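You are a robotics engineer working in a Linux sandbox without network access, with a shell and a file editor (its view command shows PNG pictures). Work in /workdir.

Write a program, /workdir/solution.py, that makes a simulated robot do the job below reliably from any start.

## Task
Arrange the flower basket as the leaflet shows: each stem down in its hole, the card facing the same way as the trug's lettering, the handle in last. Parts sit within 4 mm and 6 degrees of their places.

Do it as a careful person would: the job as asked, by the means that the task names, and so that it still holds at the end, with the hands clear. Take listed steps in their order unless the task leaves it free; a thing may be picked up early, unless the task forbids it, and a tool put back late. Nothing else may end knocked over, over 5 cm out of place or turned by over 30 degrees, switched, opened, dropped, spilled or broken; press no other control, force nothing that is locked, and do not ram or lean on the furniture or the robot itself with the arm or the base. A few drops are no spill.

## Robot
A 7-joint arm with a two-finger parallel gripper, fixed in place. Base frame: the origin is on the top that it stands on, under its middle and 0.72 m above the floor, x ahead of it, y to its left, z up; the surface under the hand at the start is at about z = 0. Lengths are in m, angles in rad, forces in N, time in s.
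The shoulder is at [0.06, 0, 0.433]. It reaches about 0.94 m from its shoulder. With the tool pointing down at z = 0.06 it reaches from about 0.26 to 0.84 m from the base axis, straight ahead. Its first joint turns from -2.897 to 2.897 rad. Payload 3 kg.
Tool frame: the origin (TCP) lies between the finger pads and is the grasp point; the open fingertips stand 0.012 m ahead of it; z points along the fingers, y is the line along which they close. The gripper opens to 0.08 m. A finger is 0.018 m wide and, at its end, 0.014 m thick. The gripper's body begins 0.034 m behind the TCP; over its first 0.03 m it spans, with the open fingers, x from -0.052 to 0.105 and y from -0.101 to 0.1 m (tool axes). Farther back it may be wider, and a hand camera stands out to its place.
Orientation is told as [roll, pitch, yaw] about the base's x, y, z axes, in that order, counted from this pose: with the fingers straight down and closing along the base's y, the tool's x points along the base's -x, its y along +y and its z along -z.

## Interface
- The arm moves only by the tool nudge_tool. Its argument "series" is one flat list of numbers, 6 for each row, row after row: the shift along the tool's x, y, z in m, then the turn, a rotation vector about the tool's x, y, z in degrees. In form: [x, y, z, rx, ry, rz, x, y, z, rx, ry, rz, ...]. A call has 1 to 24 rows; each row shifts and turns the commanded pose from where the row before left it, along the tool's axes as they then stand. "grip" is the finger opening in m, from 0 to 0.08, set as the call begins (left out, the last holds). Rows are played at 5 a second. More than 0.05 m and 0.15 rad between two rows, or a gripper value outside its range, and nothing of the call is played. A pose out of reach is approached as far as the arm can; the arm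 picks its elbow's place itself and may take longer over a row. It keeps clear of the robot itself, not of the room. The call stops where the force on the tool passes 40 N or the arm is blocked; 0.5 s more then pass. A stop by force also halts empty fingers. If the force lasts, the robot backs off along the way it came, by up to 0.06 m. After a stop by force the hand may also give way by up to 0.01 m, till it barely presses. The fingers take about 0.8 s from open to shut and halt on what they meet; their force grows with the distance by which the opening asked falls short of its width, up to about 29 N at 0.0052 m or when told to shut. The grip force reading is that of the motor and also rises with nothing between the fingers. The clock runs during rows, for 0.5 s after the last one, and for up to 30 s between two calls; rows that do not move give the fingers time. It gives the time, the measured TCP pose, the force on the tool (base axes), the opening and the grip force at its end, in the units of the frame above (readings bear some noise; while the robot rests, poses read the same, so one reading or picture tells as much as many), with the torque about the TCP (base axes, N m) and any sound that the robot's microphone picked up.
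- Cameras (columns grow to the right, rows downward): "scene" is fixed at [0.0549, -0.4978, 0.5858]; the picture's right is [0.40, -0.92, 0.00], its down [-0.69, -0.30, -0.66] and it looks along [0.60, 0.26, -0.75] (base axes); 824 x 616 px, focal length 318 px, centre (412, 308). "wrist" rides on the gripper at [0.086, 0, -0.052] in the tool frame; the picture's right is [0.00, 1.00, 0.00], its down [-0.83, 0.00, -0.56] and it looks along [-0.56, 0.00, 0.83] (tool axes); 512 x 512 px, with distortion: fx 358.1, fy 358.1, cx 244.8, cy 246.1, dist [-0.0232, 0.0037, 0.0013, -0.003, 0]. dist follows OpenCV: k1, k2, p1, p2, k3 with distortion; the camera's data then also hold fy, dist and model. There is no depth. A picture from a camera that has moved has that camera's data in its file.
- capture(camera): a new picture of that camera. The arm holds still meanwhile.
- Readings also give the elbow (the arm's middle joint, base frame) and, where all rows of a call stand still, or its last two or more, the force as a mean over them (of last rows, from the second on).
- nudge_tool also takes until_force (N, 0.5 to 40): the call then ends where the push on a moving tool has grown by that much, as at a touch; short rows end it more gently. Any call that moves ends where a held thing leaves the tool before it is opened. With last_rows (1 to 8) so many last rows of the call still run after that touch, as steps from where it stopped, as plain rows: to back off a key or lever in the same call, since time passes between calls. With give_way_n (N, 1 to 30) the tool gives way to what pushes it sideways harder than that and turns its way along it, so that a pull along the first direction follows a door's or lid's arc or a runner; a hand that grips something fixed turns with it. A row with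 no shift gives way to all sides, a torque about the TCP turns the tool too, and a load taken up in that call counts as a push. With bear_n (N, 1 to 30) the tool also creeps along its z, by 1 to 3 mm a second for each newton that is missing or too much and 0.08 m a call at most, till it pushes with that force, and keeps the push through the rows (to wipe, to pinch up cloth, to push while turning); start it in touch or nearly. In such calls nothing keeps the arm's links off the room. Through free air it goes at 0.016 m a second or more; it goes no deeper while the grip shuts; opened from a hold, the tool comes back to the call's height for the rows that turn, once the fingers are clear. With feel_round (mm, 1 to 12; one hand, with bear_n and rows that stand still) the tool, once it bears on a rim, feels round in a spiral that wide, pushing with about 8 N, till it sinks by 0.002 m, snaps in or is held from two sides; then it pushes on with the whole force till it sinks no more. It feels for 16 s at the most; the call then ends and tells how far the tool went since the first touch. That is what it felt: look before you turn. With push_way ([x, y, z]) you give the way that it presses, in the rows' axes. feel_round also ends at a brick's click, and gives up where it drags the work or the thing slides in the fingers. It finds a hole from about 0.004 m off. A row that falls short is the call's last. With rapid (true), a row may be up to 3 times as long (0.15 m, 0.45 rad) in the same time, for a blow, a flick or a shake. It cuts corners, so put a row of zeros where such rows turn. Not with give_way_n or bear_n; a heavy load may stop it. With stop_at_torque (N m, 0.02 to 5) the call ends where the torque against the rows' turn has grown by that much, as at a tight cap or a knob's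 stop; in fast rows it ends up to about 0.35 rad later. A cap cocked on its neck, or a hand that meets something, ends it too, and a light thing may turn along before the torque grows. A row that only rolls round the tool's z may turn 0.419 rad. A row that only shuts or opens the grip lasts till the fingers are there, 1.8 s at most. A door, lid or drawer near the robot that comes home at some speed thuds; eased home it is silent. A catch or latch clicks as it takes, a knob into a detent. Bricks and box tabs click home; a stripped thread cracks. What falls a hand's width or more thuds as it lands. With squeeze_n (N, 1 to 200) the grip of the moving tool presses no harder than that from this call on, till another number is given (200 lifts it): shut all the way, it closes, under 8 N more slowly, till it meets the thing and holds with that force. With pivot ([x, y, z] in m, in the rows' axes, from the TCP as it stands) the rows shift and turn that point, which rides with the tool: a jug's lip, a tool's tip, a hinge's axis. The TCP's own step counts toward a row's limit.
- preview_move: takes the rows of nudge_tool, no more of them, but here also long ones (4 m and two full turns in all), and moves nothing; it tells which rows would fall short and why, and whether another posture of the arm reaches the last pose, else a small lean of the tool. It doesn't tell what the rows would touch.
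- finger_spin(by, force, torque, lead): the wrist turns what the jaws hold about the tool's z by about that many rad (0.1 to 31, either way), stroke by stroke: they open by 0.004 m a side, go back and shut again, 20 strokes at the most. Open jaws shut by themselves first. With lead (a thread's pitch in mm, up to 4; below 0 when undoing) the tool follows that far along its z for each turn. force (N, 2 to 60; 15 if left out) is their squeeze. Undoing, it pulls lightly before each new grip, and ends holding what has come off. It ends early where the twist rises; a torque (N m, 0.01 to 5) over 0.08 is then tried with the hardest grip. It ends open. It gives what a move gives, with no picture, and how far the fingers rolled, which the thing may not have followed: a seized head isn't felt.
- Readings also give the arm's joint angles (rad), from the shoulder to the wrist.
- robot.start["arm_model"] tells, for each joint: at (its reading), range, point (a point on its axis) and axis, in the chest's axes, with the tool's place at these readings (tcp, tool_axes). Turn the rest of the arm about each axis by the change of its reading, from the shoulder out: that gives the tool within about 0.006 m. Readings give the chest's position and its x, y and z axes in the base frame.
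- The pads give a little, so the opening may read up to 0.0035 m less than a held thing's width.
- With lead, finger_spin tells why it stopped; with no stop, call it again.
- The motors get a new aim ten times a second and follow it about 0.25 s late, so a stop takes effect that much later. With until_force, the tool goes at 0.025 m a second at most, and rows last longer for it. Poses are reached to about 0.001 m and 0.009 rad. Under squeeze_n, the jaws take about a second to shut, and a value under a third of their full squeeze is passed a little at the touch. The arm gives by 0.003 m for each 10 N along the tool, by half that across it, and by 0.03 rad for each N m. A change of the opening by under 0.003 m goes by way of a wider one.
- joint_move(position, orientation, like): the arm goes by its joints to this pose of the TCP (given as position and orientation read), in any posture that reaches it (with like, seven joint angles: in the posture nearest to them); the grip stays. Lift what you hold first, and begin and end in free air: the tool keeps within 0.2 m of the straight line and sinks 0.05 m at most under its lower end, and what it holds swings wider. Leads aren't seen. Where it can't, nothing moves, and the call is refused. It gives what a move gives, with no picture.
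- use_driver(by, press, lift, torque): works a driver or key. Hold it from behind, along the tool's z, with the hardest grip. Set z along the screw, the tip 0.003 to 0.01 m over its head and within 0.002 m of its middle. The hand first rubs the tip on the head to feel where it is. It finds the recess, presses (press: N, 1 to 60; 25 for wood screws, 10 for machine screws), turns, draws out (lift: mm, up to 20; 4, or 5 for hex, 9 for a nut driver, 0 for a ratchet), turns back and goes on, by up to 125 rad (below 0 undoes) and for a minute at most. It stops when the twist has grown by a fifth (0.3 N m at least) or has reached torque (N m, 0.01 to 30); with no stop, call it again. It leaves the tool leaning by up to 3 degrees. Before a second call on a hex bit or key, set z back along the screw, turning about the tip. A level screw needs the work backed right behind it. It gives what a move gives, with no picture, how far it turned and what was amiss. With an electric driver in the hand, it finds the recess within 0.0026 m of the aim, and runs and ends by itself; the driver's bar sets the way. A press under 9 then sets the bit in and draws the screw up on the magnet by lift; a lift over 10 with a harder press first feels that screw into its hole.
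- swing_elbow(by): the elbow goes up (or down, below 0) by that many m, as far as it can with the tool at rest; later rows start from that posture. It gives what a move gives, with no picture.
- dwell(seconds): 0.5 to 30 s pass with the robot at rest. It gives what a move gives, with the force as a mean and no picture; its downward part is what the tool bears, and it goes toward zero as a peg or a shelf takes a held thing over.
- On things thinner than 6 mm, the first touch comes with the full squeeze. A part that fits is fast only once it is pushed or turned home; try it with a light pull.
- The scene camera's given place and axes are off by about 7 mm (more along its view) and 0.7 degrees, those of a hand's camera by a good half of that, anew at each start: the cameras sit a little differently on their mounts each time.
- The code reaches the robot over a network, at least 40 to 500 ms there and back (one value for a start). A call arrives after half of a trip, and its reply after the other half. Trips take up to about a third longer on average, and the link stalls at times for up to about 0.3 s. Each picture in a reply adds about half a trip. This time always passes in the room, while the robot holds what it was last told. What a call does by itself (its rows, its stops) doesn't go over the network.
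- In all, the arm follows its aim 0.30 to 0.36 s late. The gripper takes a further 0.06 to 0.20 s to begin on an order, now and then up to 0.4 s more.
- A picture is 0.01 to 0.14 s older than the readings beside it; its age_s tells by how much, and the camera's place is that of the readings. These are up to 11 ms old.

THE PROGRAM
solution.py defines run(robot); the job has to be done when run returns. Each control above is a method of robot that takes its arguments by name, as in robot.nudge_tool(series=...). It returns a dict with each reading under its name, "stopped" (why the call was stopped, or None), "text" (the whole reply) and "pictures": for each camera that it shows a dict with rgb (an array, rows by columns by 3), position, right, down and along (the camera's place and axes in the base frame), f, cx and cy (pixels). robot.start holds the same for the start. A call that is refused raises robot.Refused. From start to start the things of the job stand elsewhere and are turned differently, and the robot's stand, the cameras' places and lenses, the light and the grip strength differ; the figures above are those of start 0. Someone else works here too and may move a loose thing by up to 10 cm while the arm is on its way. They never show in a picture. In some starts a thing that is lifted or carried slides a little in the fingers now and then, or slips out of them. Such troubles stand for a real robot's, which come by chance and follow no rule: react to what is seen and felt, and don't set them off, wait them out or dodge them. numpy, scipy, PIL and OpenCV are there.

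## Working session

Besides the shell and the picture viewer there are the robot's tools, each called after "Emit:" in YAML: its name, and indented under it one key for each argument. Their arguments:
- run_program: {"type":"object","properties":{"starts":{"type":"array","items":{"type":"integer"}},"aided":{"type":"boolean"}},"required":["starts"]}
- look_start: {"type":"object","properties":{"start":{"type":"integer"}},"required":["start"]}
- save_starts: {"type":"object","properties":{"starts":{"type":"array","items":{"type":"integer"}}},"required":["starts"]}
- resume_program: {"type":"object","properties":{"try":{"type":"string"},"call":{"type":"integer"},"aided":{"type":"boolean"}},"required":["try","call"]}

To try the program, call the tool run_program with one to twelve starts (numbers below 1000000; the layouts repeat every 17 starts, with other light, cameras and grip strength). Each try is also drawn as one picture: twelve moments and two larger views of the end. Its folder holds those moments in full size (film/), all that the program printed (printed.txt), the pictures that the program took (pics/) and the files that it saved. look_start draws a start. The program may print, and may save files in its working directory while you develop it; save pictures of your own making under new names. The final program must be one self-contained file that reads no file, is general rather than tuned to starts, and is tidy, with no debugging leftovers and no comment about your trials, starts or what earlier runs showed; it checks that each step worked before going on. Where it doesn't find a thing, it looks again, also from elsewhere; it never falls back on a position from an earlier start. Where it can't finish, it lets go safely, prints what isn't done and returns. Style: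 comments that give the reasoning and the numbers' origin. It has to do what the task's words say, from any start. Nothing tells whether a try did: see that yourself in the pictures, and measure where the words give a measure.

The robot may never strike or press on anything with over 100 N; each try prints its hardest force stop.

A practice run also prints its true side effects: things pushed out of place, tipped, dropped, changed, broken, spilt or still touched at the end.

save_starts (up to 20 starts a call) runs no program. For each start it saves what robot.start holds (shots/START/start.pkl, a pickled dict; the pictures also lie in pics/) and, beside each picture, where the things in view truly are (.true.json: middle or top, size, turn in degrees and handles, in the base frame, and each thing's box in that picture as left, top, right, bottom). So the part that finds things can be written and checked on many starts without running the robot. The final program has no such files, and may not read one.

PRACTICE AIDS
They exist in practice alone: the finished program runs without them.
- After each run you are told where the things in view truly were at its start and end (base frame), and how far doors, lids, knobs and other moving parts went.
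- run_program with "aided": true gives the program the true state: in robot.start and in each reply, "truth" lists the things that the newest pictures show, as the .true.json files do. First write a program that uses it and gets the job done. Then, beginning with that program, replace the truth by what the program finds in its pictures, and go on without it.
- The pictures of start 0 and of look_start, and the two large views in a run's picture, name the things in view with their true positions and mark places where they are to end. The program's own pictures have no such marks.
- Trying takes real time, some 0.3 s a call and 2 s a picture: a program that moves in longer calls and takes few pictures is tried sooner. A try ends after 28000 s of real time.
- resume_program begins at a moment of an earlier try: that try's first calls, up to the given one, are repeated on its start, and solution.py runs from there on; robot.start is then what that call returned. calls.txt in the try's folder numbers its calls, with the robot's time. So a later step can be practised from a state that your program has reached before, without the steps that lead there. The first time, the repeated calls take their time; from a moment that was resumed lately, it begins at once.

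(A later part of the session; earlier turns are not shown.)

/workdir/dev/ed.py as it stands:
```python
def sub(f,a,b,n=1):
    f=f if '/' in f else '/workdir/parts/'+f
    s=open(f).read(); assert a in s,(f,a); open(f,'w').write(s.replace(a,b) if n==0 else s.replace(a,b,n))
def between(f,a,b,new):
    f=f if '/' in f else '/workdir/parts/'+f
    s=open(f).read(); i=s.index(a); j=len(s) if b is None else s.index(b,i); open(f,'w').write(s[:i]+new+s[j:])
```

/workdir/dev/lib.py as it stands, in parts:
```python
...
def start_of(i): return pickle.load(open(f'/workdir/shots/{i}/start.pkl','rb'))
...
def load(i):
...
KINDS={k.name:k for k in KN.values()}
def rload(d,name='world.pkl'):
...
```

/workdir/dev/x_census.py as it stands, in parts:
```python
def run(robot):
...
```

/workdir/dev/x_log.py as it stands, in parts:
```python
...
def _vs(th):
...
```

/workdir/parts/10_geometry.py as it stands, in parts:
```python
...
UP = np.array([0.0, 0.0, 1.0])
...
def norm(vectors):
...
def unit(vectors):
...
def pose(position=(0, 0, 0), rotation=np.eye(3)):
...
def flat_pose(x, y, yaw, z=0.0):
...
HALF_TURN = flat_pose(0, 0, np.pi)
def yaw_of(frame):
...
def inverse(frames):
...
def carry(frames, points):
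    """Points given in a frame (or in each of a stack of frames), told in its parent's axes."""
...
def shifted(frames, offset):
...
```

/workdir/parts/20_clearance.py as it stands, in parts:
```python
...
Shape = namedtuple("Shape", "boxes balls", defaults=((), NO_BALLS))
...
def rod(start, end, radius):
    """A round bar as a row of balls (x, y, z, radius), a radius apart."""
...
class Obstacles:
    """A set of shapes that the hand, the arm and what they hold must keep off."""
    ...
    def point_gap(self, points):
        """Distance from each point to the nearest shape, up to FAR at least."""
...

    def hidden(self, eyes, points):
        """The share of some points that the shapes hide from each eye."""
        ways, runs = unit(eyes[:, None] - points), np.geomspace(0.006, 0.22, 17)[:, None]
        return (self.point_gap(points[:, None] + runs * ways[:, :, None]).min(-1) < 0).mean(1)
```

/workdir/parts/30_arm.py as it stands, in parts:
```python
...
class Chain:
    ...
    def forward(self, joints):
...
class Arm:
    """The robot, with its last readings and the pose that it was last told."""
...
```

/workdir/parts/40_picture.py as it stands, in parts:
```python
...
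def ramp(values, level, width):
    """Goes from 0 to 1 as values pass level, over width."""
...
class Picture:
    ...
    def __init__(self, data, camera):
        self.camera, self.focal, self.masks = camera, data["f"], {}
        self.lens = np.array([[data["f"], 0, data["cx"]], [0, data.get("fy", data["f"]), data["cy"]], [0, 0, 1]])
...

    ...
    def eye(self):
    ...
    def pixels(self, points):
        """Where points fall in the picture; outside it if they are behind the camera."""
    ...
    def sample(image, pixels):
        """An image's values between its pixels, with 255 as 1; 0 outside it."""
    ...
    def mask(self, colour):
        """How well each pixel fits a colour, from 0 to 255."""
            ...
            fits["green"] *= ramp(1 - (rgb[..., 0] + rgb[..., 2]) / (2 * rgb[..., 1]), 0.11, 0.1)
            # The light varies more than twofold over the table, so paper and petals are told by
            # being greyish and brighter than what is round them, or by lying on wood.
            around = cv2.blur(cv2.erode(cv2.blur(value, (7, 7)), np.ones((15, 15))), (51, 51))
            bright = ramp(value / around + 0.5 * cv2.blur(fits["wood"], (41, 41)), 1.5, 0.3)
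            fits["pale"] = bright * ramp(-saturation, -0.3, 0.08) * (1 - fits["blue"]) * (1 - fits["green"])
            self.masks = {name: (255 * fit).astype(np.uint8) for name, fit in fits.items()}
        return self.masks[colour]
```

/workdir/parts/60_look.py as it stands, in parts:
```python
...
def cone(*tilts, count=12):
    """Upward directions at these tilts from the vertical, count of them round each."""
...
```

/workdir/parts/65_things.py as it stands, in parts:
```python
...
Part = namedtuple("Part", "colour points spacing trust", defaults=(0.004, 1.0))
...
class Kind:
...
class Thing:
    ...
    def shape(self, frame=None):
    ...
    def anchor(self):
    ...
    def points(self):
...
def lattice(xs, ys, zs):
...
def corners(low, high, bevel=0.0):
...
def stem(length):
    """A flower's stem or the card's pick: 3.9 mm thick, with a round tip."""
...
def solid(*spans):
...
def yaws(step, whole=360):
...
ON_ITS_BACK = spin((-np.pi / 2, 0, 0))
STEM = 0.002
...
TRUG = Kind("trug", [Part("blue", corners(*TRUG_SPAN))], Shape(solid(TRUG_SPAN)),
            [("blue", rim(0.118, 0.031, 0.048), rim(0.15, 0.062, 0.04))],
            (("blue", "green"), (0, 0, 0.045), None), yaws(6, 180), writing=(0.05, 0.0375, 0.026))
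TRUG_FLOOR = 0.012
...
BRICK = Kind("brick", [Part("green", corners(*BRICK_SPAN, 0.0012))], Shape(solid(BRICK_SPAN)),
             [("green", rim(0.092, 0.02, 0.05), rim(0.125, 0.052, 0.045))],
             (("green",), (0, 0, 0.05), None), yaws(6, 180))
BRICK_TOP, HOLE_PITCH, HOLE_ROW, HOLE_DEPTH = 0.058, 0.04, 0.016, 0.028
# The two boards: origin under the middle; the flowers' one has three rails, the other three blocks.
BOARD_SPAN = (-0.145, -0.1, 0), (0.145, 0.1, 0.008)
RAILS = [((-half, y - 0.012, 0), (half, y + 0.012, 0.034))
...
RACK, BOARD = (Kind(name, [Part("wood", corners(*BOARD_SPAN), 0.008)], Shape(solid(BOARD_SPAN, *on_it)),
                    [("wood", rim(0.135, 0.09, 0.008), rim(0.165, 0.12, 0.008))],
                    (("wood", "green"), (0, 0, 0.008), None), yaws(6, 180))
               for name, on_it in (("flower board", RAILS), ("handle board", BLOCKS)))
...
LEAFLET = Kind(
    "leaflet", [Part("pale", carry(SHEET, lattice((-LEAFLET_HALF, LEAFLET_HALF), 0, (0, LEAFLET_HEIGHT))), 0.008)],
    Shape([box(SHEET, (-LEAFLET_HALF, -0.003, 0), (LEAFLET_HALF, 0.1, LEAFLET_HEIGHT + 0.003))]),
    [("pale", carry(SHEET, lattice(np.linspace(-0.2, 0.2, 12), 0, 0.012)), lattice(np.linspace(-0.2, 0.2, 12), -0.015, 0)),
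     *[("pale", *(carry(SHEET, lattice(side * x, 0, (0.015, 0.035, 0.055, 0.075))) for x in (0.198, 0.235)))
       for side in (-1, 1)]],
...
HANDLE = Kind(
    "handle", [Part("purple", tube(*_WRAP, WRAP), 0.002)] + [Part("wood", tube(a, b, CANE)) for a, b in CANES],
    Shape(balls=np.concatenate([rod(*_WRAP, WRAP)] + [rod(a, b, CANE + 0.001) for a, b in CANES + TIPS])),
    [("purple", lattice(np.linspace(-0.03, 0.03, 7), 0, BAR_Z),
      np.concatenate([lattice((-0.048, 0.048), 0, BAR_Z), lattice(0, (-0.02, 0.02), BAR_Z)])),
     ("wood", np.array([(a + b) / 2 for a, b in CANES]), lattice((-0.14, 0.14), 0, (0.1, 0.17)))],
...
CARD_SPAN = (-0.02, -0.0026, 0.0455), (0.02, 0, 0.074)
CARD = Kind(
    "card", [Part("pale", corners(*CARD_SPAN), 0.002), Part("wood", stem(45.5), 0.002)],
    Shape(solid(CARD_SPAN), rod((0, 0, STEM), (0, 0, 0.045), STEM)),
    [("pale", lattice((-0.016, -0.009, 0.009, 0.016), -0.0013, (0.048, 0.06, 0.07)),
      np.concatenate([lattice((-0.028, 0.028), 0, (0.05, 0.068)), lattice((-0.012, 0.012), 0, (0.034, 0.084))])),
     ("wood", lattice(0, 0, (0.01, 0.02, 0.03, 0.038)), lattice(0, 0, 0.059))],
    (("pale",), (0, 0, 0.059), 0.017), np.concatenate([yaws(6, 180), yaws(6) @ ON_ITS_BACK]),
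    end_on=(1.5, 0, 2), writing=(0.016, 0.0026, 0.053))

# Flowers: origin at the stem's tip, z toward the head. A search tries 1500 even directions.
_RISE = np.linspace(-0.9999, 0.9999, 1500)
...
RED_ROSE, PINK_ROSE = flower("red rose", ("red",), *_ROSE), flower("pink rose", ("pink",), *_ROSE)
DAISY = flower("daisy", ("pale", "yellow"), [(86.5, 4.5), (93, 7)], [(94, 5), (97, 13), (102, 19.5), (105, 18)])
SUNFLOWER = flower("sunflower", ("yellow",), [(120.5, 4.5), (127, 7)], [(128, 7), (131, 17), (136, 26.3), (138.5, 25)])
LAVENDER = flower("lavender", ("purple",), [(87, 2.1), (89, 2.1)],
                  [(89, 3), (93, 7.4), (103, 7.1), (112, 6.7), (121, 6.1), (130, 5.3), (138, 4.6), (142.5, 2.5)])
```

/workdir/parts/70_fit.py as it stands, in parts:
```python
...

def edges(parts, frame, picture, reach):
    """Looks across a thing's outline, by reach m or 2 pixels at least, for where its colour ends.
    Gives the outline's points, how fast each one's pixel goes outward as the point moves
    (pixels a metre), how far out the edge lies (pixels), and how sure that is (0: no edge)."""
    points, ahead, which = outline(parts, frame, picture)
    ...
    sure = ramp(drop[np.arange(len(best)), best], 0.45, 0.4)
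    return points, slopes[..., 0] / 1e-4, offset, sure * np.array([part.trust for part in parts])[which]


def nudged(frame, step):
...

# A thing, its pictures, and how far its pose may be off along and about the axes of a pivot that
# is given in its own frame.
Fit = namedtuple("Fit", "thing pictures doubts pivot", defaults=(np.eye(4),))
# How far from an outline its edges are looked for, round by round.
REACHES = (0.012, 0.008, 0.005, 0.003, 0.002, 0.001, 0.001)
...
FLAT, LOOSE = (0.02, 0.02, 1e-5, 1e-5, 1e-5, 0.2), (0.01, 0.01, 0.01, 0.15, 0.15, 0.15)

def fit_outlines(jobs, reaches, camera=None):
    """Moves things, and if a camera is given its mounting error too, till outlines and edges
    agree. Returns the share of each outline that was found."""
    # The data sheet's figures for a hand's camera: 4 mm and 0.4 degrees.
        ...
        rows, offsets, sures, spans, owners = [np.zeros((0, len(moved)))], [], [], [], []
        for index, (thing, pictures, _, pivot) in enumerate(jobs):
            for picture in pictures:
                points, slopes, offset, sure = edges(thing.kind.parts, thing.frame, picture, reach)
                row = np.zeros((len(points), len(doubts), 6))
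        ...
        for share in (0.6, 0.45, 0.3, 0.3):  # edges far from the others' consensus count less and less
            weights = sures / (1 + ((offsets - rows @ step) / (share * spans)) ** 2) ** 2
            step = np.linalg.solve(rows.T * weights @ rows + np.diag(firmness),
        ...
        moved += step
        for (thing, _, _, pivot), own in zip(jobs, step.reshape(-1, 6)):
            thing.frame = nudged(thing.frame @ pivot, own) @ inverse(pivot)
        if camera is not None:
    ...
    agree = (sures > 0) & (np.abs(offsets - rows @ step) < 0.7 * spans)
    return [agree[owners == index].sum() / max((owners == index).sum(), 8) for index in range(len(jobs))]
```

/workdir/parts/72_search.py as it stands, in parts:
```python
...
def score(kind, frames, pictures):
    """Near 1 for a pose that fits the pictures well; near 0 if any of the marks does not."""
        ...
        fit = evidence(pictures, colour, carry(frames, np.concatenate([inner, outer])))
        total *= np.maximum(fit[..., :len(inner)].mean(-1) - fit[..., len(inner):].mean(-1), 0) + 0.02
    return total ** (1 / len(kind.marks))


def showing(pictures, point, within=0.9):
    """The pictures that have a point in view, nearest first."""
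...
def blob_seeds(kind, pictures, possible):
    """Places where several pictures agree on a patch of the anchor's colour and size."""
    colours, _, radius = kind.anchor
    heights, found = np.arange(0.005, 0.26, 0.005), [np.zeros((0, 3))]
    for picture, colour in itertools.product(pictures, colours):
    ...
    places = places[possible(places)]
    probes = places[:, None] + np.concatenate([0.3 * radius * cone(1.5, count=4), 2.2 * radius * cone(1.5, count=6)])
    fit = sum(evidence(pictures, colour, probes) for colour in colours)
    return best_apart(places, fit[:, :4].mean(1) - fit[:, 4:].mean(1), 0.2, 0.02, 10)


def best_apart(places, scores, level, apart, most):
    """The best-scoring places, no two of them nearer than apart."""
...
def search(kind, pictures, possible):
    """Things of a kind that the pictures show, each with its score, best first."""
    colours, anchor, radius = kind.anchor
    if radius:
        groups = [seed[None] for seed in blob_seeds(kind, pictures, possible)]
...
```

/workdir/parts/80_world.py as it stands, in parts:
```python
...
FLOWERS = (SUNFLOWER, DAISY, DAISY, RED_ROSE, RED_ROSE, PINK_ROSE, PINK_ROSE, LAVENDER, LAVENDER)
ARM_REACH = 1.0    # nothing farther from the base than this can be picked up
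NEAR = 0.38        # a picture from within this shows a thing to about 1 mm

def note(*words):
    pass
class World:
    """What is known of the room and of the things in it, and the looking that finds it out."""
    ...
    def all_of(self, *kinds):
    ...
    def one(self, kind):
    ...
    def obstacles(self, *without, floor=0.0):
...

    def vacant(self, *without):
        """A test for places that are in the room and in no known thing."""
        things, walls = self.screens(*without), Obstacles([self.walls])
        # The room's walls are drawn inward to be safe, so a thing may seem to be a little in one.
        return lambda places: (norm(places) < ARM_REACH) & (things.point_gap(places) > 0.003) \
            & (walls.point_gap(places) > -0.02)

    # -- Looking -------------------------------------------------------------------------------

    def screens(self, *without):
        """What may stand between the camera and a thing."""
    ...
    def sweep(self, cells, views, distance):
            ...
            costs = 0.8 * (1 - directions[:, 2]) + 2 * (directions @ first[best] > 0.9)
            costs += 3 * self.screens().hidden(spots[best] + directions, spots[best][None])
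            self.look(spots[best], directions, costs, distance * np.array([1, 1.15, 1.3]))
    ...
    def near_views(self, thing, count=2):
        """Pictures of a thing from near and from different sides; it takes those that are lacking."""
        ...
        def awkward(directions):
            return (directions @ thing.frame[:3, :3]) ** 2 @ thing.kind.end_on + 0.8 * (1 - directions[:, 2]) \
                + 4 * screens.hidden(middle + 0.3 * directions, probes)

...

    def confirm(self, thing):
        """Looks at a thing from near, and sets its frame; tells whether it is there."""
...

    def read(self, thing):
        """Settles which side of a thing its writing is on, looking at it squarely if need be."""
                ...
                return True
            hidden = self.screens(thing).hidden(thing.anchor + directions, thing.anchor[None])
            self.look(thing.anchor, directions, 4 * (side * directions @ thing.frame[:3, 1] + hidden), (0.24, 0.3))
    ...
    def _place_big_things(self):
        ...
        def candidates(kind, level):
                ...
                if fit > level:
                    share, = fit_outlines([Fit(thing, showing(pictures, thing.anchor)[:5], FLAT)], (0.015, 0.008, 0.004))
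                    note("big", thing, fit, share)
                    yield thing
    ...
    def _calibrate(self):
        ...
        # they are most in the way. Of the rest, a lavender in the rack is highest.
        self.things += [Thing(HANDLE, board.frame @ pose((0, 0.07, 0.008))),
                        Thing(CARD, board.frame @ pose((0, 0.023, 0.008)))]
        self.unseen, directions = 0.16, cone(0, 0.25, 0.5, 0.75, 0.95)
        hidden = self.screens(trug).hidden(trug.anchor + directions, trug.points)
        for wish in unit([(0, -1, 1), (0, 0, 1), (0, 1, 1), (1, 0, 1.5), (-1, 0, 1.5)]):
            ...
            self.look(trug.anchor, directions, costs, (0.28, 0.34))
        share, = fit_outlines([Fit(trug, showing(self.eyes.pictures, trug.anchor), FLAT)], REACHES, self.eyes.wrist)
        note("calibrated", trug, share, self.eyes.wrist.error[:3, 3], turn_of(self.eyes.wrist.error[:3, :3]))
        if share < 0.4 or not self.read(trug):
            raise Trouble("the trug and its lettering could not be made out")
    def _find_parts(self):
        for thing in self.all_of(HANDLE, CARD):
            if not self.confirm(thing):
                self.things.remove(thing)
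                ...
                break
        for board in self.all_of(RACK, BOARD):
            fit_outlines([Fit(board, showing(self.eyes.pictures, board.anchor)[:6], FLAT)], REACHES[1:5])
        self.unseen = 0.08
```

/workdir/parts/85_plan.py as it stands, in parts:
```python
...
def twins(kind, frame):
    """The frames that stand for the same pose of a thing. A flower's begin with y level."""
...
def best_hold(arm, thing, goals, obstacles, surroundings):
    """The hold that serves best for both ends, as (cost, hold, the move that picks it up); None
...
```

View /workdir/tmp/a.png

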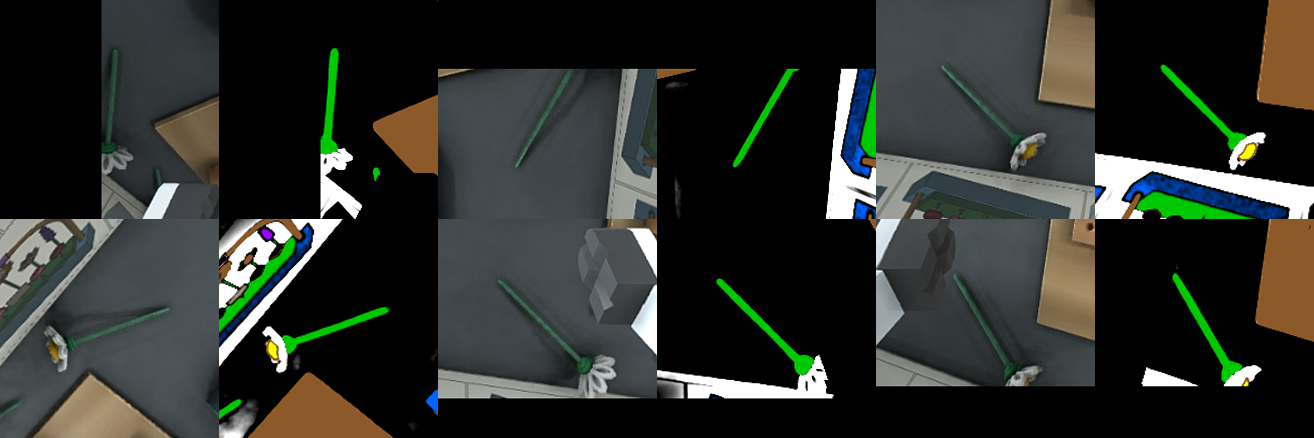

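```bash
cd /workdir; cat >> dev/lib.py <<'E'
class FakeEyes: pass
def rworld(run,name='world.pkl'):
    pics,W=rload(run,name); st=start_of(int(run.split('start')[1])%17)
    class R: start=st
    arm=Arm(R); arm.joints=W['joints']; arm.tool=arm.aim=arm.chain.forward(arm.joints[None])[0]
    e=FakeEyes(); e.pictures=pics; w=World(arm,e); w.things=W['things']; w.walls=Shape(*W['walls']); w.truth=W['truth']; w.unseen=0.08
    return w
E
cat > tmp/a.py <<'E'
exec(open('/workdir/dev/lib.py').read())
w=rworld('011_start1'); pics=w.eyes.pictures
c=np.array([0.39,0.206,0.012]); 
L=showing(pics,c,0.6); F=search(DAISY,L,lambda P:norm(P-c)<0.08)
for f,t in F: print(f,t.anchor,w.vacant()(t.anchor[None]),w.screens().point_gap(t.anchor[None]),Obstacles([w.walls]).point_gap(t.anchor[None]))
print(blob_seeds(DAISY,pics,w.vacant()))
print(blob_seeds(DAISY,pics,lambda P:norm(P-c)<0.08))
t=F[0][1]
for p in showing(pics,t.anchor): print(p.call,np.round(p.pixels(t.anchor)),round(norm(p.eye-t.anchor),2),p.sample(p.mask('pale'),p.pixels(t.anchor[None])),p.sample(p.mask('yellow'),p.pixels(t.anchor[None])),w.screens().hidden(p.eye[None],t.anchor[None]))
E
python3 tmp/a.py
```

```text
0.594768422999002 [0.3807 0.2483 0.0243] [ True] [0.0301] [0.2212]
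0.42321564084252183 [0.3779 0.2879 0.0332] [ True] [0.0109] [0.1932]
0.23836826117118223 [0.4517 0.2237 0.0064] [False] [-0.0072] [0.1899]
[array([0.1683, 0.0839, 0.025 ]), array([0.0978, 0.4535, 0.035 ]), array([-0.0224,  0.1297,  0.17  ]), array([-0.0198,  0.1434,  0.185 ]), array([0.0271, 0.8169, 0.14  ]), array([0.0112, 0.7667, 0.205 ]), array([0.0063, 0.7513, 0.225 ]), array([ 0.8187, -0.4061,  0.005 ]), array([0.0222, 0.8014, 0.16  ]), array([0.068 , 0.1037, 0.15  ])]
[array([0.382 , 0.2504, 0.025 ]), array([0.4004, 0.2704, 0.015 ]), array([0.454 , 0.2192, 0.005 ]), array([0.3757, 0.2548, 0.05  ]), array([0.3932, 0.2571, 0.06  ]), array([0.3688, 0.2776, 0.04  ]), array([0.3899, 0.2562, 0.005 ])]
43 [223. 185.] 0.35 [1.] [0.] [0.]
36 [280. 261.] 0.36 [1.] [0.] [0.]
66 [193. 314.] 0.36 [0.] [0.9647] [0.]
84 [  7. 330.] 0.38 [1.] [0.] [0.]
82 [176. 508.] 0.38 [1.] [0.] [0.]
19 [399. 489.] 0.39 [1.] [0.] [0.]
62 [472. 238.] 0.4 [1.] [0.] [0.]
25 [244. 439.] 0.46 [1.] [0.] [0.]
21 [430. 223.] 0.46 [1.] [0.] [0.]
68 [457. 254.] 0.48 [0.] [1.] [0.]
10 [186. 313.] 0.53 [0.9804] [0.] [0.]
13 [ 11. 189.] 0.54 [0.] [0.4078] [0.]
76 [130. 498.] 0.78 [1.] [0.] [0.]
```

```bash
cd /workdir; python3 - <<'E'
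exec(open('/workdir/dev/ed.py').read())
f='40_picture.py'
between(f,'            # The light varies','            self.masks =','''            # The light varies more than twofold over the table, so paper and petals are told by
            # being greyish and brighter than what is round them, or by lying on wood. In the shade
            # the card takes on the board's colour, up to a saturation of 0.31; wood's is over 0.4.
            around = cv2.blur(cv2.erode(cv2.blur(value, (7, 7)), np.ones((15, 15))), (51, 51))
            bright = ramp(value / around + 0.5 * cv2.blur(fits["wood"], (41, 41)), 1.5, 0.3)
            for name, most in (("pale", 0.3), ("card", 0.355)):
                fits[name] = bright * ramp(-saturation, -most, 0.07) * (1 - fits["blue"]) * (1 - fits["green"])
''')
f='65_things.py'
between(f,'CARD = Kind(','# Flowers','''CARD = Kind(
    "card", [Part("card", corners(*CARD_SPAN), 0.002), Part("wood", stem(45.5), 0.003)],
    Shape(solid(CARD_SPAN), rod((0, 0, STEM), (0, 0, 0.045), STEM)),
    [("card", lattice((-0.016, -0.009, 0.009, 0.016), -0.0013, (0.048, 0.06, 0.07)),
      np.concatenate([lattice((-0.028, 0.028), 0, (0.05, 0.068)), lattice((-0.012, 0.012), 0, (0.034, 0.084))])),
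     ("wood", lattice(0, 0, (0.01, 0.02, 0.03, 0.038)), np.zeros((0, 3)))],
    (("card",), (0, 0, 0.06), 0.017), np.concatenate([yaws(6, 180), yaws(6) @ ON_ITS_BACK]),
    end_on=(1.5, 0, 2), writing=(0.016, 0.0026, 0.053))

''')
f='72_search.py'
sub(f,'''        total *= np.maximum(fit[..., :len(inner)].mean(-1) - fit[..., len(inner):].mean(-1), 0) + 0.02''','''        spilt = fit[..., len(inner):].sum(-1) / max(len(outer), 1)
        total *= np.maximum(fit[..., :len(inner)].mean(-1) - spilt, 0) + 0.02''')
sub(f,'''    colours, _, radius = kind.anchor
    heights, found = np.arange(0.005, 0.26, 0.005), [np.zeros((0, 3))]''','''    colours, anchor, radius = kind.anchor
    heights, found = np.arange(0.005, anchor[2] + 0.06, 0.005), [np.zeros((0, 3))]''')
sub(f,'2.2 * radius * cone(1.5, count=6)','2.2 * radius * cone(1.5, count=8)')
sub(f,'''    return best_apart(places, fit[:, :4].mean(1) - fit[:, 4:].mean(1), 0.2, 0.02, 10)''','''    # Something of the same colour may lie close by on one side.
    return best_apart(places, fit[:, :4].mean(1) - np.sort(fit[:, 4:])[:, :6].mean(1), 0.2, 0.022, 14)''')
f='70_fit.py'
sub(f,'def edges(parts, frame, picture, reach):','def edges(parts, frame, picture, reach, screens):')
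sub(f,'''(pixels a metre), how far out the edge lies (pixels), and how sure that is (0: no edge)."""''','''(pixels a metre), how far out the edge lies (pixels), and how sure that is (0: no edge, below
    0: behind one of the screens)."""''')
sub(f,'''    return points, slopes''','''    sure[screens.hides(picture.eye[None], points)[0]] = -1
    return points, slopes''')
sub(f,'def fit_outlines(jobs, reaches, camera=None):','def fit_outlines(jobs, reaches, camera=None):')
sub(f,'''agree. Returns the share of each outline that was found."""''','''agree. Returns a Match for each."""''')
sub(f,'''# A thing, its pictures, and how far its pose may be off along and about the axes of a pivot that
# is given in its own frame.
Fit = namedtuple("Fit", "thing pictures doubts pivot", defaults=(np.eye(4),))''','''# A thing, its pictures, how far its pose may be off along and about the axes of a pivot that is
# given in its own frame, and the obstacles that may hide parts of it.
Fit = namedtuple("Fit", "thing pictures doubts pivot screens", defaults=(np.eye(4), Obstacles([])))
# The share of a thing's outline in view that was found, and the share of all that is in view.
Match = namedtuple("Match", "found in_view")''')
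sub(f,'(thing, pictures, _, pivot) in enumerate','(thing, pictures, _, pivot, screens) in enumerate')
sub(f,'thing.frame, picture, reach)','thing.frame, picture, reach, screens)')
sub(f,'weights = sures / (1','weights = np.maximum(sures, 0) / (1')
sub(f,'for (thing, _, _, pivot), own in zip(jobs, step.reshape(-1, 6)):\n            thing.frame = nudged(thing.frame @ pivot, own) @ inverse(pivot)','for job, own in zip(jobs, step.reshape(-1, 6)):\n            job.thing.frame = nudged(job.thing.frame @ job.pivot, own) @ inverse(job.pivot)')
between(f,'    return [agree[',None,'''    counts = [[each[owners == index].sum() for each in (agree, sures >= 0, sures < 2)] for index in range(len(jobs))]
    return [Match(found / max(shown, 12), shown / max(total, 1)) for found, shown, total in counts]
''')
between('20_clearance.py','    def hidden(',None,'''    def hides(self, eyes, points):
        """Whether the shapes hide each of some points from each eye: eyes x points."""
        ways, runs = unit(eyes[:, None] - points), np.geomspace(0.002, 0.22, 18)[:, None]
        return self.point_gap(points[:, None] + runs * ways[:, :, None]).min(-1) < 0
''')
f='80_world.py'
sub(f,'self.screens().hidden(spots[best] + directions, spots[best][None])','self.screens().hides(spots[best] + directions, spots[best][None])[:, 0]')
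sub(f,'screens.hidden(middle + 0.3 * directions, probes)','screens.hides(middle + 0.3 * directions, probes).mean(1)')
sub(f,'.hidden(thing.anchor + directions, thing.anchor[None])','.hides(thing.anchor + directions, thing.anchor[None])[:, 0]')
sub(f,'.hidden(trug.anchor + directions, trug.points)','.hides(trug.anchor + directions, trug.points).mean(1)')
between(f,'    def vacant(','    # -- Looking','''    def vacant(self, *without):
        """A test for places that are over the table and in no known thing."""
        things, walls = self.screens(*without), Obstacles([self.walls])
        anchors = np.array([thing.anchor for thing in self.things if thing not in without])
        # The room's walls are drawn inward to be safe, so a thing may seem to be a little in one.
        return lambda places: (norm(places) < ARM_REACH) & (things.point_gap(places) > 0.003) \\
            & (walls.point_gap(places * (1, 1, 0)) > -0.03) & (norm(places[:, None] - anchors).min(1) > 0.016)

''')
between(f,'    def confirm(','    def read(','''    def fit(self, thing, pictures, doubts, reaches, pivot=None):
        """Fits a thing's outline, by default about its anchor, knowing what boxes may hide it."""
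        boxes = Obstacles(Shape(other.shape().boxes) for other in self.things if other is not thing)
        pivot = pose(thing.kind.anchor[1]) if pivot is None else pivot
        return fit_outlines([Fit(thing, pictures, doubts, pivot, boxes)], reaches)[0]

    def settle(self, thing, views):
        """Sets a thing's frame to what fits some near pictures best: the frame that it has, or
        one that a search close by comes up with. Tells whether that fits well."""
        kind, before, vacant = thing.kind, thing.frame, self.vacant(thing)
        found = search(kind, views, lambda places: vacant(places) & (norm(places - thing.anchor) < 0.05))
        guesses = [before] + [each.frame for _, each in found[:2]]
        # A search wants to see the whole stem, so it misjudges a flower that stands in a hole.
        heads = [carry(frame, kind.anchor[1]) for frame in guesses if frame[2, 2] > 0.7 and kind in FLOWERS]
        guesses += [pose((x, y, BOARD_TOP)) for x, y, _ in heads[-2:]]
        trials = []
        for frame in guesses:
            thing.frame = frame if frame[:3, 0] @ before[:3, 0] > 0 else frame @ HALF_TURN
            match = self.fit(thing, views, LOOSE, REACHES[2:] if kind.anchor[2] else REACHES)
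            fit = score(kind, thing.frame, views)
            trials.append(((match.found - 0.3) * match.in_view + 0.2 * fit, match.found, fit, thing.frame))
        _, found, fit, thing.frame = max(trials, key=lambda trial: trial[0])
        note("settle", thing, len(views), fit, found, np.round([t[0] for t in trials], 2))
        return fit > 0.4 and found > 0.45

    def confirm(self, thing):
        """Looks at a thing from near, and sets its frame; tells whether it is there."""
        for _ in range(2):
            views, before = self.near_views(thing), Thing(thing.kind, thing.frame)
            good = len(views) > 1 and self.settle(thing, views)
            # The views were chosen for the first guess; if that was far off, choose again.
            if not good or norm(before.anchor - thing.anchor) < 0.03 and before.frame[:3, 2] @ thing.frame[:3, 2] > 0.8:
                break
        return good and (not thing.kind.writing or self.read(thing))

''')
sub(f,'''                    share, = fit_outlines([Fit(thing, showing(pictures, thing.anchor)[:5], FLAT)], (0.015, 0.008, 0.004))
                    note("big", thing, fit, share)''','''                    self.fit(thing, showing(pictures, thing.anchor)[:5], FLAT, (0.015, 0.008, 0.004))
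                    note("big", thing, fit)''')
sub(f,'share, = fit_outlines([Fit(trug','match, = fit_outlines([Fit(trug')
sub(f,'trug, share, self','trug, match.found, self')
sub(f,'if share < 0.4 or','if match.found < 0.4 or')
sub(f,'fit_outlines([Fit(board, showing(self.eyes.pictures, board.anchor)[:6], FLAT)], REACHES[1:5])','self.fit(board, showing(self.eyes.pictures, board.anchor)[:6], FLAT, REACHES[1:5])')
sub(f,'pose((0, 0.07, 0.008))','pose((0, 0.07, BOARD_TOP))')
sub(f,'pose((0, 0.023, 0.008))','pose((0, 0.023, BOARD_TOP))')
sub(f,'''            return (directions @ thing.frame[:3, :3]) ** 2 @ thing.kind.end_on + 0.8 * (1 - directions[:, 2]) \\
                + 4''','''            own = directions @ thing.frame[:3, :3]
            return own ** 2 @ thing.kind.end_on + 0.5 * (thing.kind is CARD) * own[:, 1] + 0.8 * (1 - directions[:, 2]) \\
                + 4''')
sub('65_things.py','BOARD_SPAN = (-0.145, -0.1, 0), (0.145, 0.1, 0.008)','BOARD_TOP = 0.008\nBOARD_SPAN = (-0.145, -0.1, 0), (0.145, 0.1, BOARD_TOP)')
E
cat > dev/t_parts.py <<'E'
exec(open('/workdir/dev/lib.py').read())
src=open('/workdir/dev/x_log.py').read(); exec(src[src.index('_MID='):src.index('def note')]); _S={}
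runs=sys.argv[1:] 
for run in runs:
    w=rworld(run); _S['truth']=w.truth; LOG=[]
    def note(*a): LOG.append(' '.join(_vs(x) if isinstance(x,Thing) else '%.2f'%x if isinstance(x,(float,np.floating)) else str(x) for x in a))
    w.eyes.look=lambda *a: None
    near=w.near_views
    def nv(thing,count=2):
        v=near(thing,count)
        return v if len(v)>1 else showing(w.eyes.pictures,thing.anchor,0.4)[:3]
    w.near_views=nv
    w.things=w.all_of(TRUG,RACK,BOARD,LEAFLET); b=w.one(BOARD)
    w.things+=[Thing(HANDLE,b.frame@pose((0,0.07,0.008))),Thing(CARD,b.frame@pose((0,0.023,0.008)))]
    w.sweep=lambda *a: None; t0=time.time()
    w._find_parts()
    out=run[9:]+' n=%d %.0fs'%(len(w.things),time.time()-t0)
    for t in w.things[4:]:
        s=_vs(t)
        if 'FALSE' in s: out+=' FALSE '+t.kind.name; continue
        e=np.array(s.split('err[')[1].split(']')[0].split(),float); dt=int(s.split('dtilt')[1].split()[0].strip('>'))
        if norm(e)>2.2 or abs(dt)>3: out+=' %s%s/%d'%(t.kind.name,np.round(e).astype(int),dt)
    print(out,flush=True); open('/workdir/tmp/%s.log'%run,'w').write('\n'.join(LOG))
    pickle.dump([(t.kind.name,t.frame) for t in w.things],open('/workdir/tmp/%s.things'%run,'wb'))
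E
R=$(cd runs; ls -d 010_* 011_*); echo $R | tr ' ' '\n' | OMP_NUM_THREADS=1 xargs -P2 -n4 python3 dev/t_parts.py 2>&1 | tail -30
```

```text
11 n=16 25s
1 n=16 25s
13 n=16 23s
10 n=15 48s card[-1  0  0]/4
16 n=16 24s brick[-2  0 -2]/6
12 n=16 22s card[ 2  1 -2]/4 daisy[ 0 -1 -4]/-3
0 n=16 23s pink rose[-1 -1  2]/3 lavender[0 0 3]/0 lavender[-2 -1  1]/3
3 n=16 21s
2 n=16 31s card[-3  0  0]/0 lavender[0 0 3]/0
4 n=16 23s
7 n=16 24s pink rose[ 0 -2 -2]/0
5 n=16 25s
8 n=16 28s card[-4  0  0]/0
6 n=15 36s pink rose[ 0 -1  2]/-7
9 n=16 24s
```

```bash
cd /workdir; grep "settle" tmp/011_start10.log | cut -c1-160 | head -14; grep "<card" tmp/011_start6.log tmp/011_start8.log tmp/011_start2.log| cut -c1-190 | head; grep brick tmp/010_start16.log; cat tmp/01*.log | grep settle | python3 -c "
import sys,re,collections
D=collections.defaultdict(list)
for l in sys.stdin:
    n=re.search(r'<([a-z ]+?) \[',l).group(1); v=l.split('> ')[1].split(); e=re.search(r'err\[(.*?)\]',l)
    ok=bool(e) and sum(float(x)**2 for x in e.group(1).split())<36
    D[n,ok].append((float(v[1]),float(v[2])))
for k,v in sorted(D.items()):
    v=sorted(v,key=lambda a:a[1],reverse=not k[1]); print(k,len(v),v[:5],'minfit' if k[1] else 'maxfit',(min if k[1] else max)(a[0] for a in v))
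"
```

```text
settle <handle [0.766 0.421 0.109] z[-0.01  0.01  1.  ] err[ 0.1 -1.  -0.1] dtilt1 dyaw-0.2> 2 0.33 0.67 [ 0.44  0.44 -0.08]
settle <card [0.776 0.377 0.045] z[ 0.02 -0.09  1.  ] err[-0.8  0.5 -0.4] dtilt4 dyaw-0.0> 3 0.97 0.87 [ 0.66  0.66 -0.01]
settle <brick [0.778 0.283 0.037] z[-0. -0.  1.] err[-0.  -0.7 -0.3] dtilt0 dyaw-179.6> 2 0.87 0.96 [0.83 0.83]
settle <handle [0.766 0.421 0.109] z[-0.01  0.01  1.  ] err[ 0.1 -1.  -0.1] dtilt1 dyaw-0.2> 2 0.33 0.67 [ 0.44  0.44 -0.08]
settle <handle [0.006 0.367 0.168] z[ 0.81  0.41 -0.43] FALSE? dtilt115 dyaw-77.7> 3 0.38 0.06 [-0.18 -0.16 -0.17]
settle <handle [0.766 0.421 0.109] z[-0. -0.  1.] err[ 0.1 -1.4  0.5] dtilt0 dyaw-0.3> 3 0.66 0.69 [0.07 0.52 0.1 ]
settle <handle [0.766 0.421 0.109] z[-0.01  0.01  1.  ] err[ 0.1 -1.  -0.1] dtilt1 dyaw-0.2> 2 0.33 0.67 [ 0.44  0.44 -0.08]
settle <handle [0.144 0.292 0.094] z[0.17 0.98 0.06] FALSE? dtilt86 dyaw157.1> 3 0.31 0.12 [-0.21 -0.14 -0.11]
settle <sunflower [-0.026  0.339  0.02 ] z[-0.49  0.86  0.13] err[-0.2 -0.3  0.7] dtilt0> 3 0.77 0.88 [0.74 0.74 0.09]
settle <daisy [0.025 0.27  0.016] z[-0.99 -0.06  0.1 ] err[ 0.1  0.1 -0.1] dtilt0> 3 0.71 0.86 [0.69 0.69 0.68]
settle <daisy [0.267 0.183 0.012] z[0.86 0.48 0.18] err[-0.2 -0.4  0.2] dtilt0> 2 0.59 0.93 [0.75 0.72]
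settle <red rose [0.285 0.424 0.023] z[-0.02 -1.    0.01] err[0.  0.1 0.2] dtilt-1> 2 0.75 0.98 [0.81 0.79 0.83]
settle <red rose [0.285 0.424 0.023] z[-0.02 -1.    0.01] err[0.  0.1 0.2] dtilt-1> 2 0.74 0.98 [ 0.82  0.82 -0.08]
settle <pink rose [0.335 0.389 0.015] z[-0.56  0.83 -0.  ] err[-0.1 -0.2  0.4] dtilt0> 2 0.79 0.97 [0.82 0.36 0.06]
tmp/011_start6.log:settle <card [ 0.121 -0.237  0.043] z[-0.01  0.03  1.  ] err[-0.1 -1.  -1.8] dtilt-0 dyaw0.8> 3 0.45 0.55 [ 0.3  -0.13 -0.08]
tmp/011_start6.log:settle <card [ 0.499 -0.2    0.059] z[-0.82 -0.44 -0.38] FALSE? dtilt110 dyaw-103.9> 2 0.49 0.23 [0.05]
tmp/011_start6.log:settle <card [0.673 0.352 0.021] z[-0.18  0.97 -0.18] FALSE? dtilt98 dyaw145.4> 2 0.43 0.12 [-0.1  -0.09 -0.18]
tmp/011_start6.log:settle <card [ 0.628 -0.009  0.014] z[ 0.58 -0.76  0.3 ] FALSE? dtilt71 dyaw-4.4> 3 0.33 0.28 [ 0.05 -0.1  -0.14]
tmp/011_start6.log:settle <card [0.728 0.092 0.018] z[ 0.66 -0.75  0.08] FALSE? dtilt83 dyaw-2.9> 3 0.31 0.12 [-0.1]
tmp/011_start6.log:settle <card [ 0.499 -0.2    0.059] z[-0.82 -0.44 -0.38] FALSE? dtilt110 dyaw-103.9> 2 0.49 0.23 [0.05]
tmp/011_start6.log:settle <card [ 0.628 -0.009  0.014] z[ 0.58 -0.76  0.3 ] FALSE? dtilt71 dyaw-4.4> 3 0.33 0.28 [ 0.05 -0.1  -0.14]
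tmp/011_start6.log:settle <card [0.728 0.092 0.018] z[ 0.66 -0.75  0.08] FALSE? dtilt83 dyaw-2.9> 3 0.31 0.12 [-0.1]
tmp/011_start6.log:settle <card [ 0.561 -0.147  0.046] z[ 0.71  0.7  -0.03] FALSE? dtilt90 dyaw-89.5> 3 0.07 0.21 [-0.04 -0.02]
tmp/011_start6.log:settle <card [ 0.499 -0.2    0.059] z[-0.82 -0.44 -0.38] FALSE? dtilt110 dyaw-103.9> 2 0.49 0.23 [0.05]
guesses brick 0.80
settle <brick [0.305 0.05  0.035] z[ 0.09 -0.04  1.  ] err[-2.3  0.5 -2.4] dtilt6 dyaw-0.3> 2 0.88 0.95 [0.71 0.71]
('brick', True) 15 [(0.68, 0.71), (0.69, 0.78), (0.74, 0.81), (0.91, 0.83), (0.9, 0.85)] minfit 0.68
('card', False) 12 [(0.33, 0.28), (0.33, 0.28), (0.33, 0.28), (0.49, 0.23), (0.49, 0.23)] maxfit 0.49
('card', True) 17 [(0.45, 0.55), (0.8, 0.69), (0.81, 0.7), (0.67, 0.71), (0.79, 0.76)] minfit 0.45
('daisy', True) 30 [(0.59, 0.68), (0.7, 0.69), (0.67, 0.7), (0.52, 0.72), (0.71, 0.72)] minfit 0.48
('handle', False) 6 [(0.31, 0.12), (0.41, 0.1), (0.41, 0.1), (0.38, 0.06), (0.47, 0.06)] maxfit 0.47
('handle', True) 12 [(0.96, 0.61), (0.33, 0.67), (0.33, 0.67), (0.33, 0.67), (0.33, 0.67)] minfit 0.33
('lavender', True) 30 [(0.53, 0.63), (0.53, 0.65), (0.58, 0.66), (0.65, 0.71), (0.65, 0.73)] minfit 0.53
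('pink rose', True) 30 [(0.78, 0.64), (0.68, 0.79), (0.67, 0.79), (0.59, 0.82), (0.67, 0.83)] minfit 0.59
('red rose', True) 31 [(0.82, 0.76), (0.71, 0.8), (0.83, 0.81), (0.76, 0.82), (0.67, 0.82)] minfit 0.65
('sunflower', True) 15 [(0.85, 0.74), (0.73, 0.76), (0.82, 0.81), (0.79, 0.84), (0.8, 0.84)] minfit 0.71
```

```bash
cd /workdir; python3 - <<'E'
exec(open('/workdir/dev/ed.py').read())
f='80_world.py'
between(f,'    def settle(','    def confirm(','''    def stances(self, kind, frame):
        """How a thing that is roughly upright may stand, each as a frame and its doubts."""
        (x, y, _), yaw = carry(frame, kind.anchor[1]), yaw_of(frame)
        if kind in HOMES:
            x, y, z = carry(self.one(BOARD).frame, HOMES[kind])
            return [(flat_pose(x, y, yaw, z), (0.0005, 0.0005, 0.0002, 0.03, 0.03, 0.2))]
        if kind in FLOWERS:
            return [(flat_pose(x, y, yaw, BOARD_TOP), (0.005, 0.005, 0.0002, 0.03, 0.03, 0.01))]
        return [(flat_pose(x, y, yaw, z), FLAT) for z in (0, BOARD_TOP)[:1 + (kind is BRICK)]]

    def settle(self, thing, views):
        """Sets a thing's frame to what fits some near pictures best: the frame that it has, or
        one that a search close by comes up with. Tells whether that fits well."""
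        kind, before, vacant = thing.kind, thing.frame, self.vacant(thing)
        found = search(kind, views, lambda places: vacant(places) & (norm(places - thing.anchor) < 0.05))
        frames = [before] + [each.frame for _, each in found[:2]]
        frames = [frame if frame[:3, 0] @ before[:3, 0] > 0 else frame @ HALF_TURN for frame in frames]
        guesses = [(frame, LOOSE, pose(kind.anchor[1]), 0) for frame in frames]
        # Two pictures fix a tilt less well than a hole or the table does, so standing wins a tie.
        guesses += [(*stance, np.eye(4), 0.08) for frame in frames[:2] if frame[2, 2] > 0.7
                    for stance in self.stances(kind, frame)]
        trials = []
        for thing.frame, doubts, pivot, bonus in guesses:
            match = self.fit(thing, views, doubts, REACHES[2:] if kind.anchor[2] else REACHES, pivot)
            fit = score(kind, thing.frame, views)
            trials.append(((match.found - 0.3) * match.in_view + 0.2 * fit + bonus, match.found, fit, thing.frame))
        _, found, fit, thing.frame = max(trials, key=lambda trial: trial[0])
        note("settle", thing, len(views), fit, found, np.round([t[0] for t in trials], 2))
        # Real things show over half of their outline; look-alikes in the prints under a third.
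        return fit > 0.25 and found > 0.45

''')
sub(f,'''        self.things += [Thing(HANDLE, board.frame @ pose((0, 0.07, BOARD_TOP))),
                        Thing(CARD, board.frame @ pose((0, 0.023, BOARD_TOP)))]''','''        self.things += [Thing(kind, board.frame @ pose(home)) for kind, home in HOMES.items()]''')
sub(f,'ARM_REACH = 1.0 ','HOMES = {HANDLE: (0, 0.07, BOARD_TOP), CARD: (0, 0.023, BOARD_TOP)}  # on the handle board\nARM_REACH = 1.0 ')
sub(f,'''        for thing in self.all_of(HANDLE, CARD):
''','''        for board in self.all_of(RACK, BOARD):
            self.fit(board, showing(self.eyes.pictures, board.anchor)[:6], FLAT, REACHES[1:5])
        for thing in self.all_of(*HOMES):
            self.near_views(thing)
        self.fit(self.one(BOARD), showing(self.eyes.pictures, self.one(BOARD).anchor)[:6], FLAT, REACHES[3:])
        for thing in self.all_of(*HOMES):
''')
sub(f,'''        for board in self.all_of(RACK, BOARD):
            self.fit(board, showing(self.eyes.pictures, board.anchor)[:6], FLAT, REACHES[1:5])
        self.unseen''','''        self.fit(self.one(RACK), showing(self.eyes.pictures, self.one(RACK).anchor)[:6], FLAT, REACHES[3:])
        self.unseen''')
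sub('70_fit.py','''            weights = np.maximum(sures, 0) / (1 + ((offsets - rows @ step) / (share * spans)) ** 2) ** 2''','''            # Neighbouring edges err alike, so six of them count as one that is good to a pixel.
            weights = np.maximum(sures, 0) / 6 / (1 + ((offsets - rows @ step) / (share * spans)) ** 2) ** 2''')
E
R=$(cd runs; ls -d 010_* 011_*); echo $R | tr ' ' '\n' | OMP_NUM_THREADS=1 xargs -P2 -n4 python3 dev/t_parts.py 2>&1 | tail -30
cat > dev/t_plan.py <<'E'
exec(open('/workdir/dev/lib.py').read())
ORDER=[(BRICK,0,0),(CARD,0,-1),(PINK_ROSE,-1,-1),(PINK_ROSE,1,-1),(RED_ROSE,-2,-1),(RED_ROSE,2,-1),(DAISY,-1,1),(DAISY,1,1),(SUNFLOWER,0,1),(LAVENDER,-2,1),(LAVENDER,2,1),(HANDLE,0,0)]
for run in sys.argv[1:]:
    w=rworld(run); w.things=[Thing(KINDS[n],f) for n,f in pickle.load(open('/workdir/tmp/%s.things'%run,'rb'))]
    if not w.all_of(CARD): w.things.append(Thing(CARD,w.one(BOARD).frame@pose(HOMES[CARD])))
    T=w.one(TRUG).frame; done=[]; out='%2s'%run[9:]; t0=time.time()
    for kind,i,j in ORDER:
        G=T@pose((0,0,TRUG_FLOOR) if kind is BRICK else (0,0,0.022) if kind is HANDLE else (i*HOLE_PITCH,j*HOLE_ROW,0.042))
        goals=twins(kind,shifted(G,0.014*UP*(kind in FLOWERS)))
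        res=[]
        for th in w.all_of(kind):
            if th in done: continue
            O=w.obstacles(th); b=best_hold(w.arm,th,goals,O,O); res.append((b[0] if b else 99,b,th))
        c,b,th=min(res,key=lambda r:r[0]); 
        if b:
            H=b[1].tool; lean=np.degrees(np.arccos(-H[2,2]))*(1 if H[2,0]<1e-6 else -1)
            out+=' %s%.1f/%d%s'%(kind.name[0],c,lean,'s' if b[1].width<0.005 else '')
        else: out+=' %s:NONE'%kind.name
        th.frame=G; done.append(th)
    print(out,'%.0fs'%(time.time()-t0),flush=True)
E
echo $R | tr ' ' '\n' | OMP_NUM_THREADS=1 xargs -P2 -n4 python3 dev/t_plan.py 2>&1 | tail -30
```

```text
11 n=16 25s pink rose[0 0 1]/-4
1 n=16 28s
13 n=16 23s
10 n=16 28s
16 n=16 25s
12 n=16 24s card[ 2  1 -2]/3 daisy[ 0 -1 -4]/-4
0 n=16 23s
2 n=16 31s red rose[0 1 1]/-5
3 n=16 27s
7 n=16 28s pink rose[-1 -2 -3]/3
4 n=16 25s
8 n=16 28s card[-3  0  0]/1
5 n=16 27s
9 n=16 31s
6 n=16 30s
Still running in the background as job /tmp/bash_jobs.1000/eab73ce17ea6 (pid 3531).
```

```bash
tail -15 /tmp/bash_jobs.1000/eab73ce17ea6/stdout
```

```text
 1 b0.9/-12 c0.7/15 p1.8/59s pink rose:NONE red rose:NONE red rose:NONE daisy:NONE daisy:NONE s0.3/45 l0.3/34 l0.1/20 h0.6/20 52s
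11 b0.5/0 c0.7/24 p1.8/59s pink rose:NONE r2.2/75 red rose:NONE d2.4/-75s daisy:NONE sunflower:NONE l0.1/20 l0.2/20 h0.3/20 55s
13 b0.7/0 c0.9/15 pink rose:NONE pink rose:NONE red rose:NONE red rose:NONE d1.1/75 daisy:NONE s0.3/34 l0.4/20 l0.2/20 h0.4/20 63s
10 b0.4/0 card:NONE pink rose:NONE pink rose:NONE red rose:NONE r1.5/59s d1.0/75 daisy:NONE s0.6/89 l0.1/20 l0.1/20 h0.3/20 68s
16 b1.1/0 c0.5/15 p1.8/70s pink rose:NONE r1.9/59s red rose:NONE d1.7/75 daisy:NONE s0.3/45 l0.1/20 l0.1/20 h0.3/20 68s
12 b1.7/12 card:NONE p1.6/65 pink rose:NONE red rose:NONE red rose:NONE d0.6/34 daisy:NONE s1.7/75 l0.4/20 l0.2/34 h0.6/34 69s
 0 b0.4/0 c0.1/24 p1.0/75 pink rose:NONE r0.7/65 red rose:NONE daisy:NONE daisy:NONE s0.9/65 l0.1/20 l0.2/20 h0.3/20 69s
 2 b1.3/0 c1.0/15 pink rose:NONE pink rose:NONE red rose:NONE red rose:NONE d1.2/75 daisy:NONE s0.5/65 l0.1/20 l0.2/34 h0.5/20 65s
 7 b1.1/0 c0.8/15 p3.2/-59s pink rose:NONE r2.1/59s red rose:NONE d0.5/75 daisy:NONE s1.5/65 l0.3/20 l0.1/20 h0.2/20 64s
 3 b1.6/0 c1.0/15 pink rose:NONE p1.7/59s r1.2/75 red rose:NONE d3.0/-75s daisy:NONE s0.5/89 l0.2/20 l0.2/20 h0.4/20 70s
 4 b0.5/0 c0.2/24 pink rose:NONE pink rose:NONE r2.3/70s red rose:NONE d0.4/55 daisy:NONE s0.3/65 l0.2/20 l0.2/20 h0.2/20 56s
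 8 b1.1/0 c1.1/24 p3.1/-75s pink rose:NONE r1.4/65 red rose:NONE d0.3/45 daisy:NONE sunflower:NONE l0.2/20 l0.2/20 h0.4/-24 66s
 5 b0.8/0 c0.7/15 p1.0/65 pink rose:NONE red rose:NONE red rose:NONE d0.4/34 d2.1/70s s0.5/34 l0.1/20 l0.1/20 h0.3/20 76s
 9 brick:NONE card:NONE p0.1/20 pink rose:NONE r1.3/59s red rose:NONE d0.4/34 daisy:NONE s0.2/34 l0.1/20 l0.3/34 h0.5/20 79s
 6 b1.1/0 card:NONE p2.2/70s pink rose:NONE r0.8/75 r1.2/45 d0.4/34 d1.5/80s s1.3/75 l0.1/20 l0.2/34 h0.4/34 58s
```

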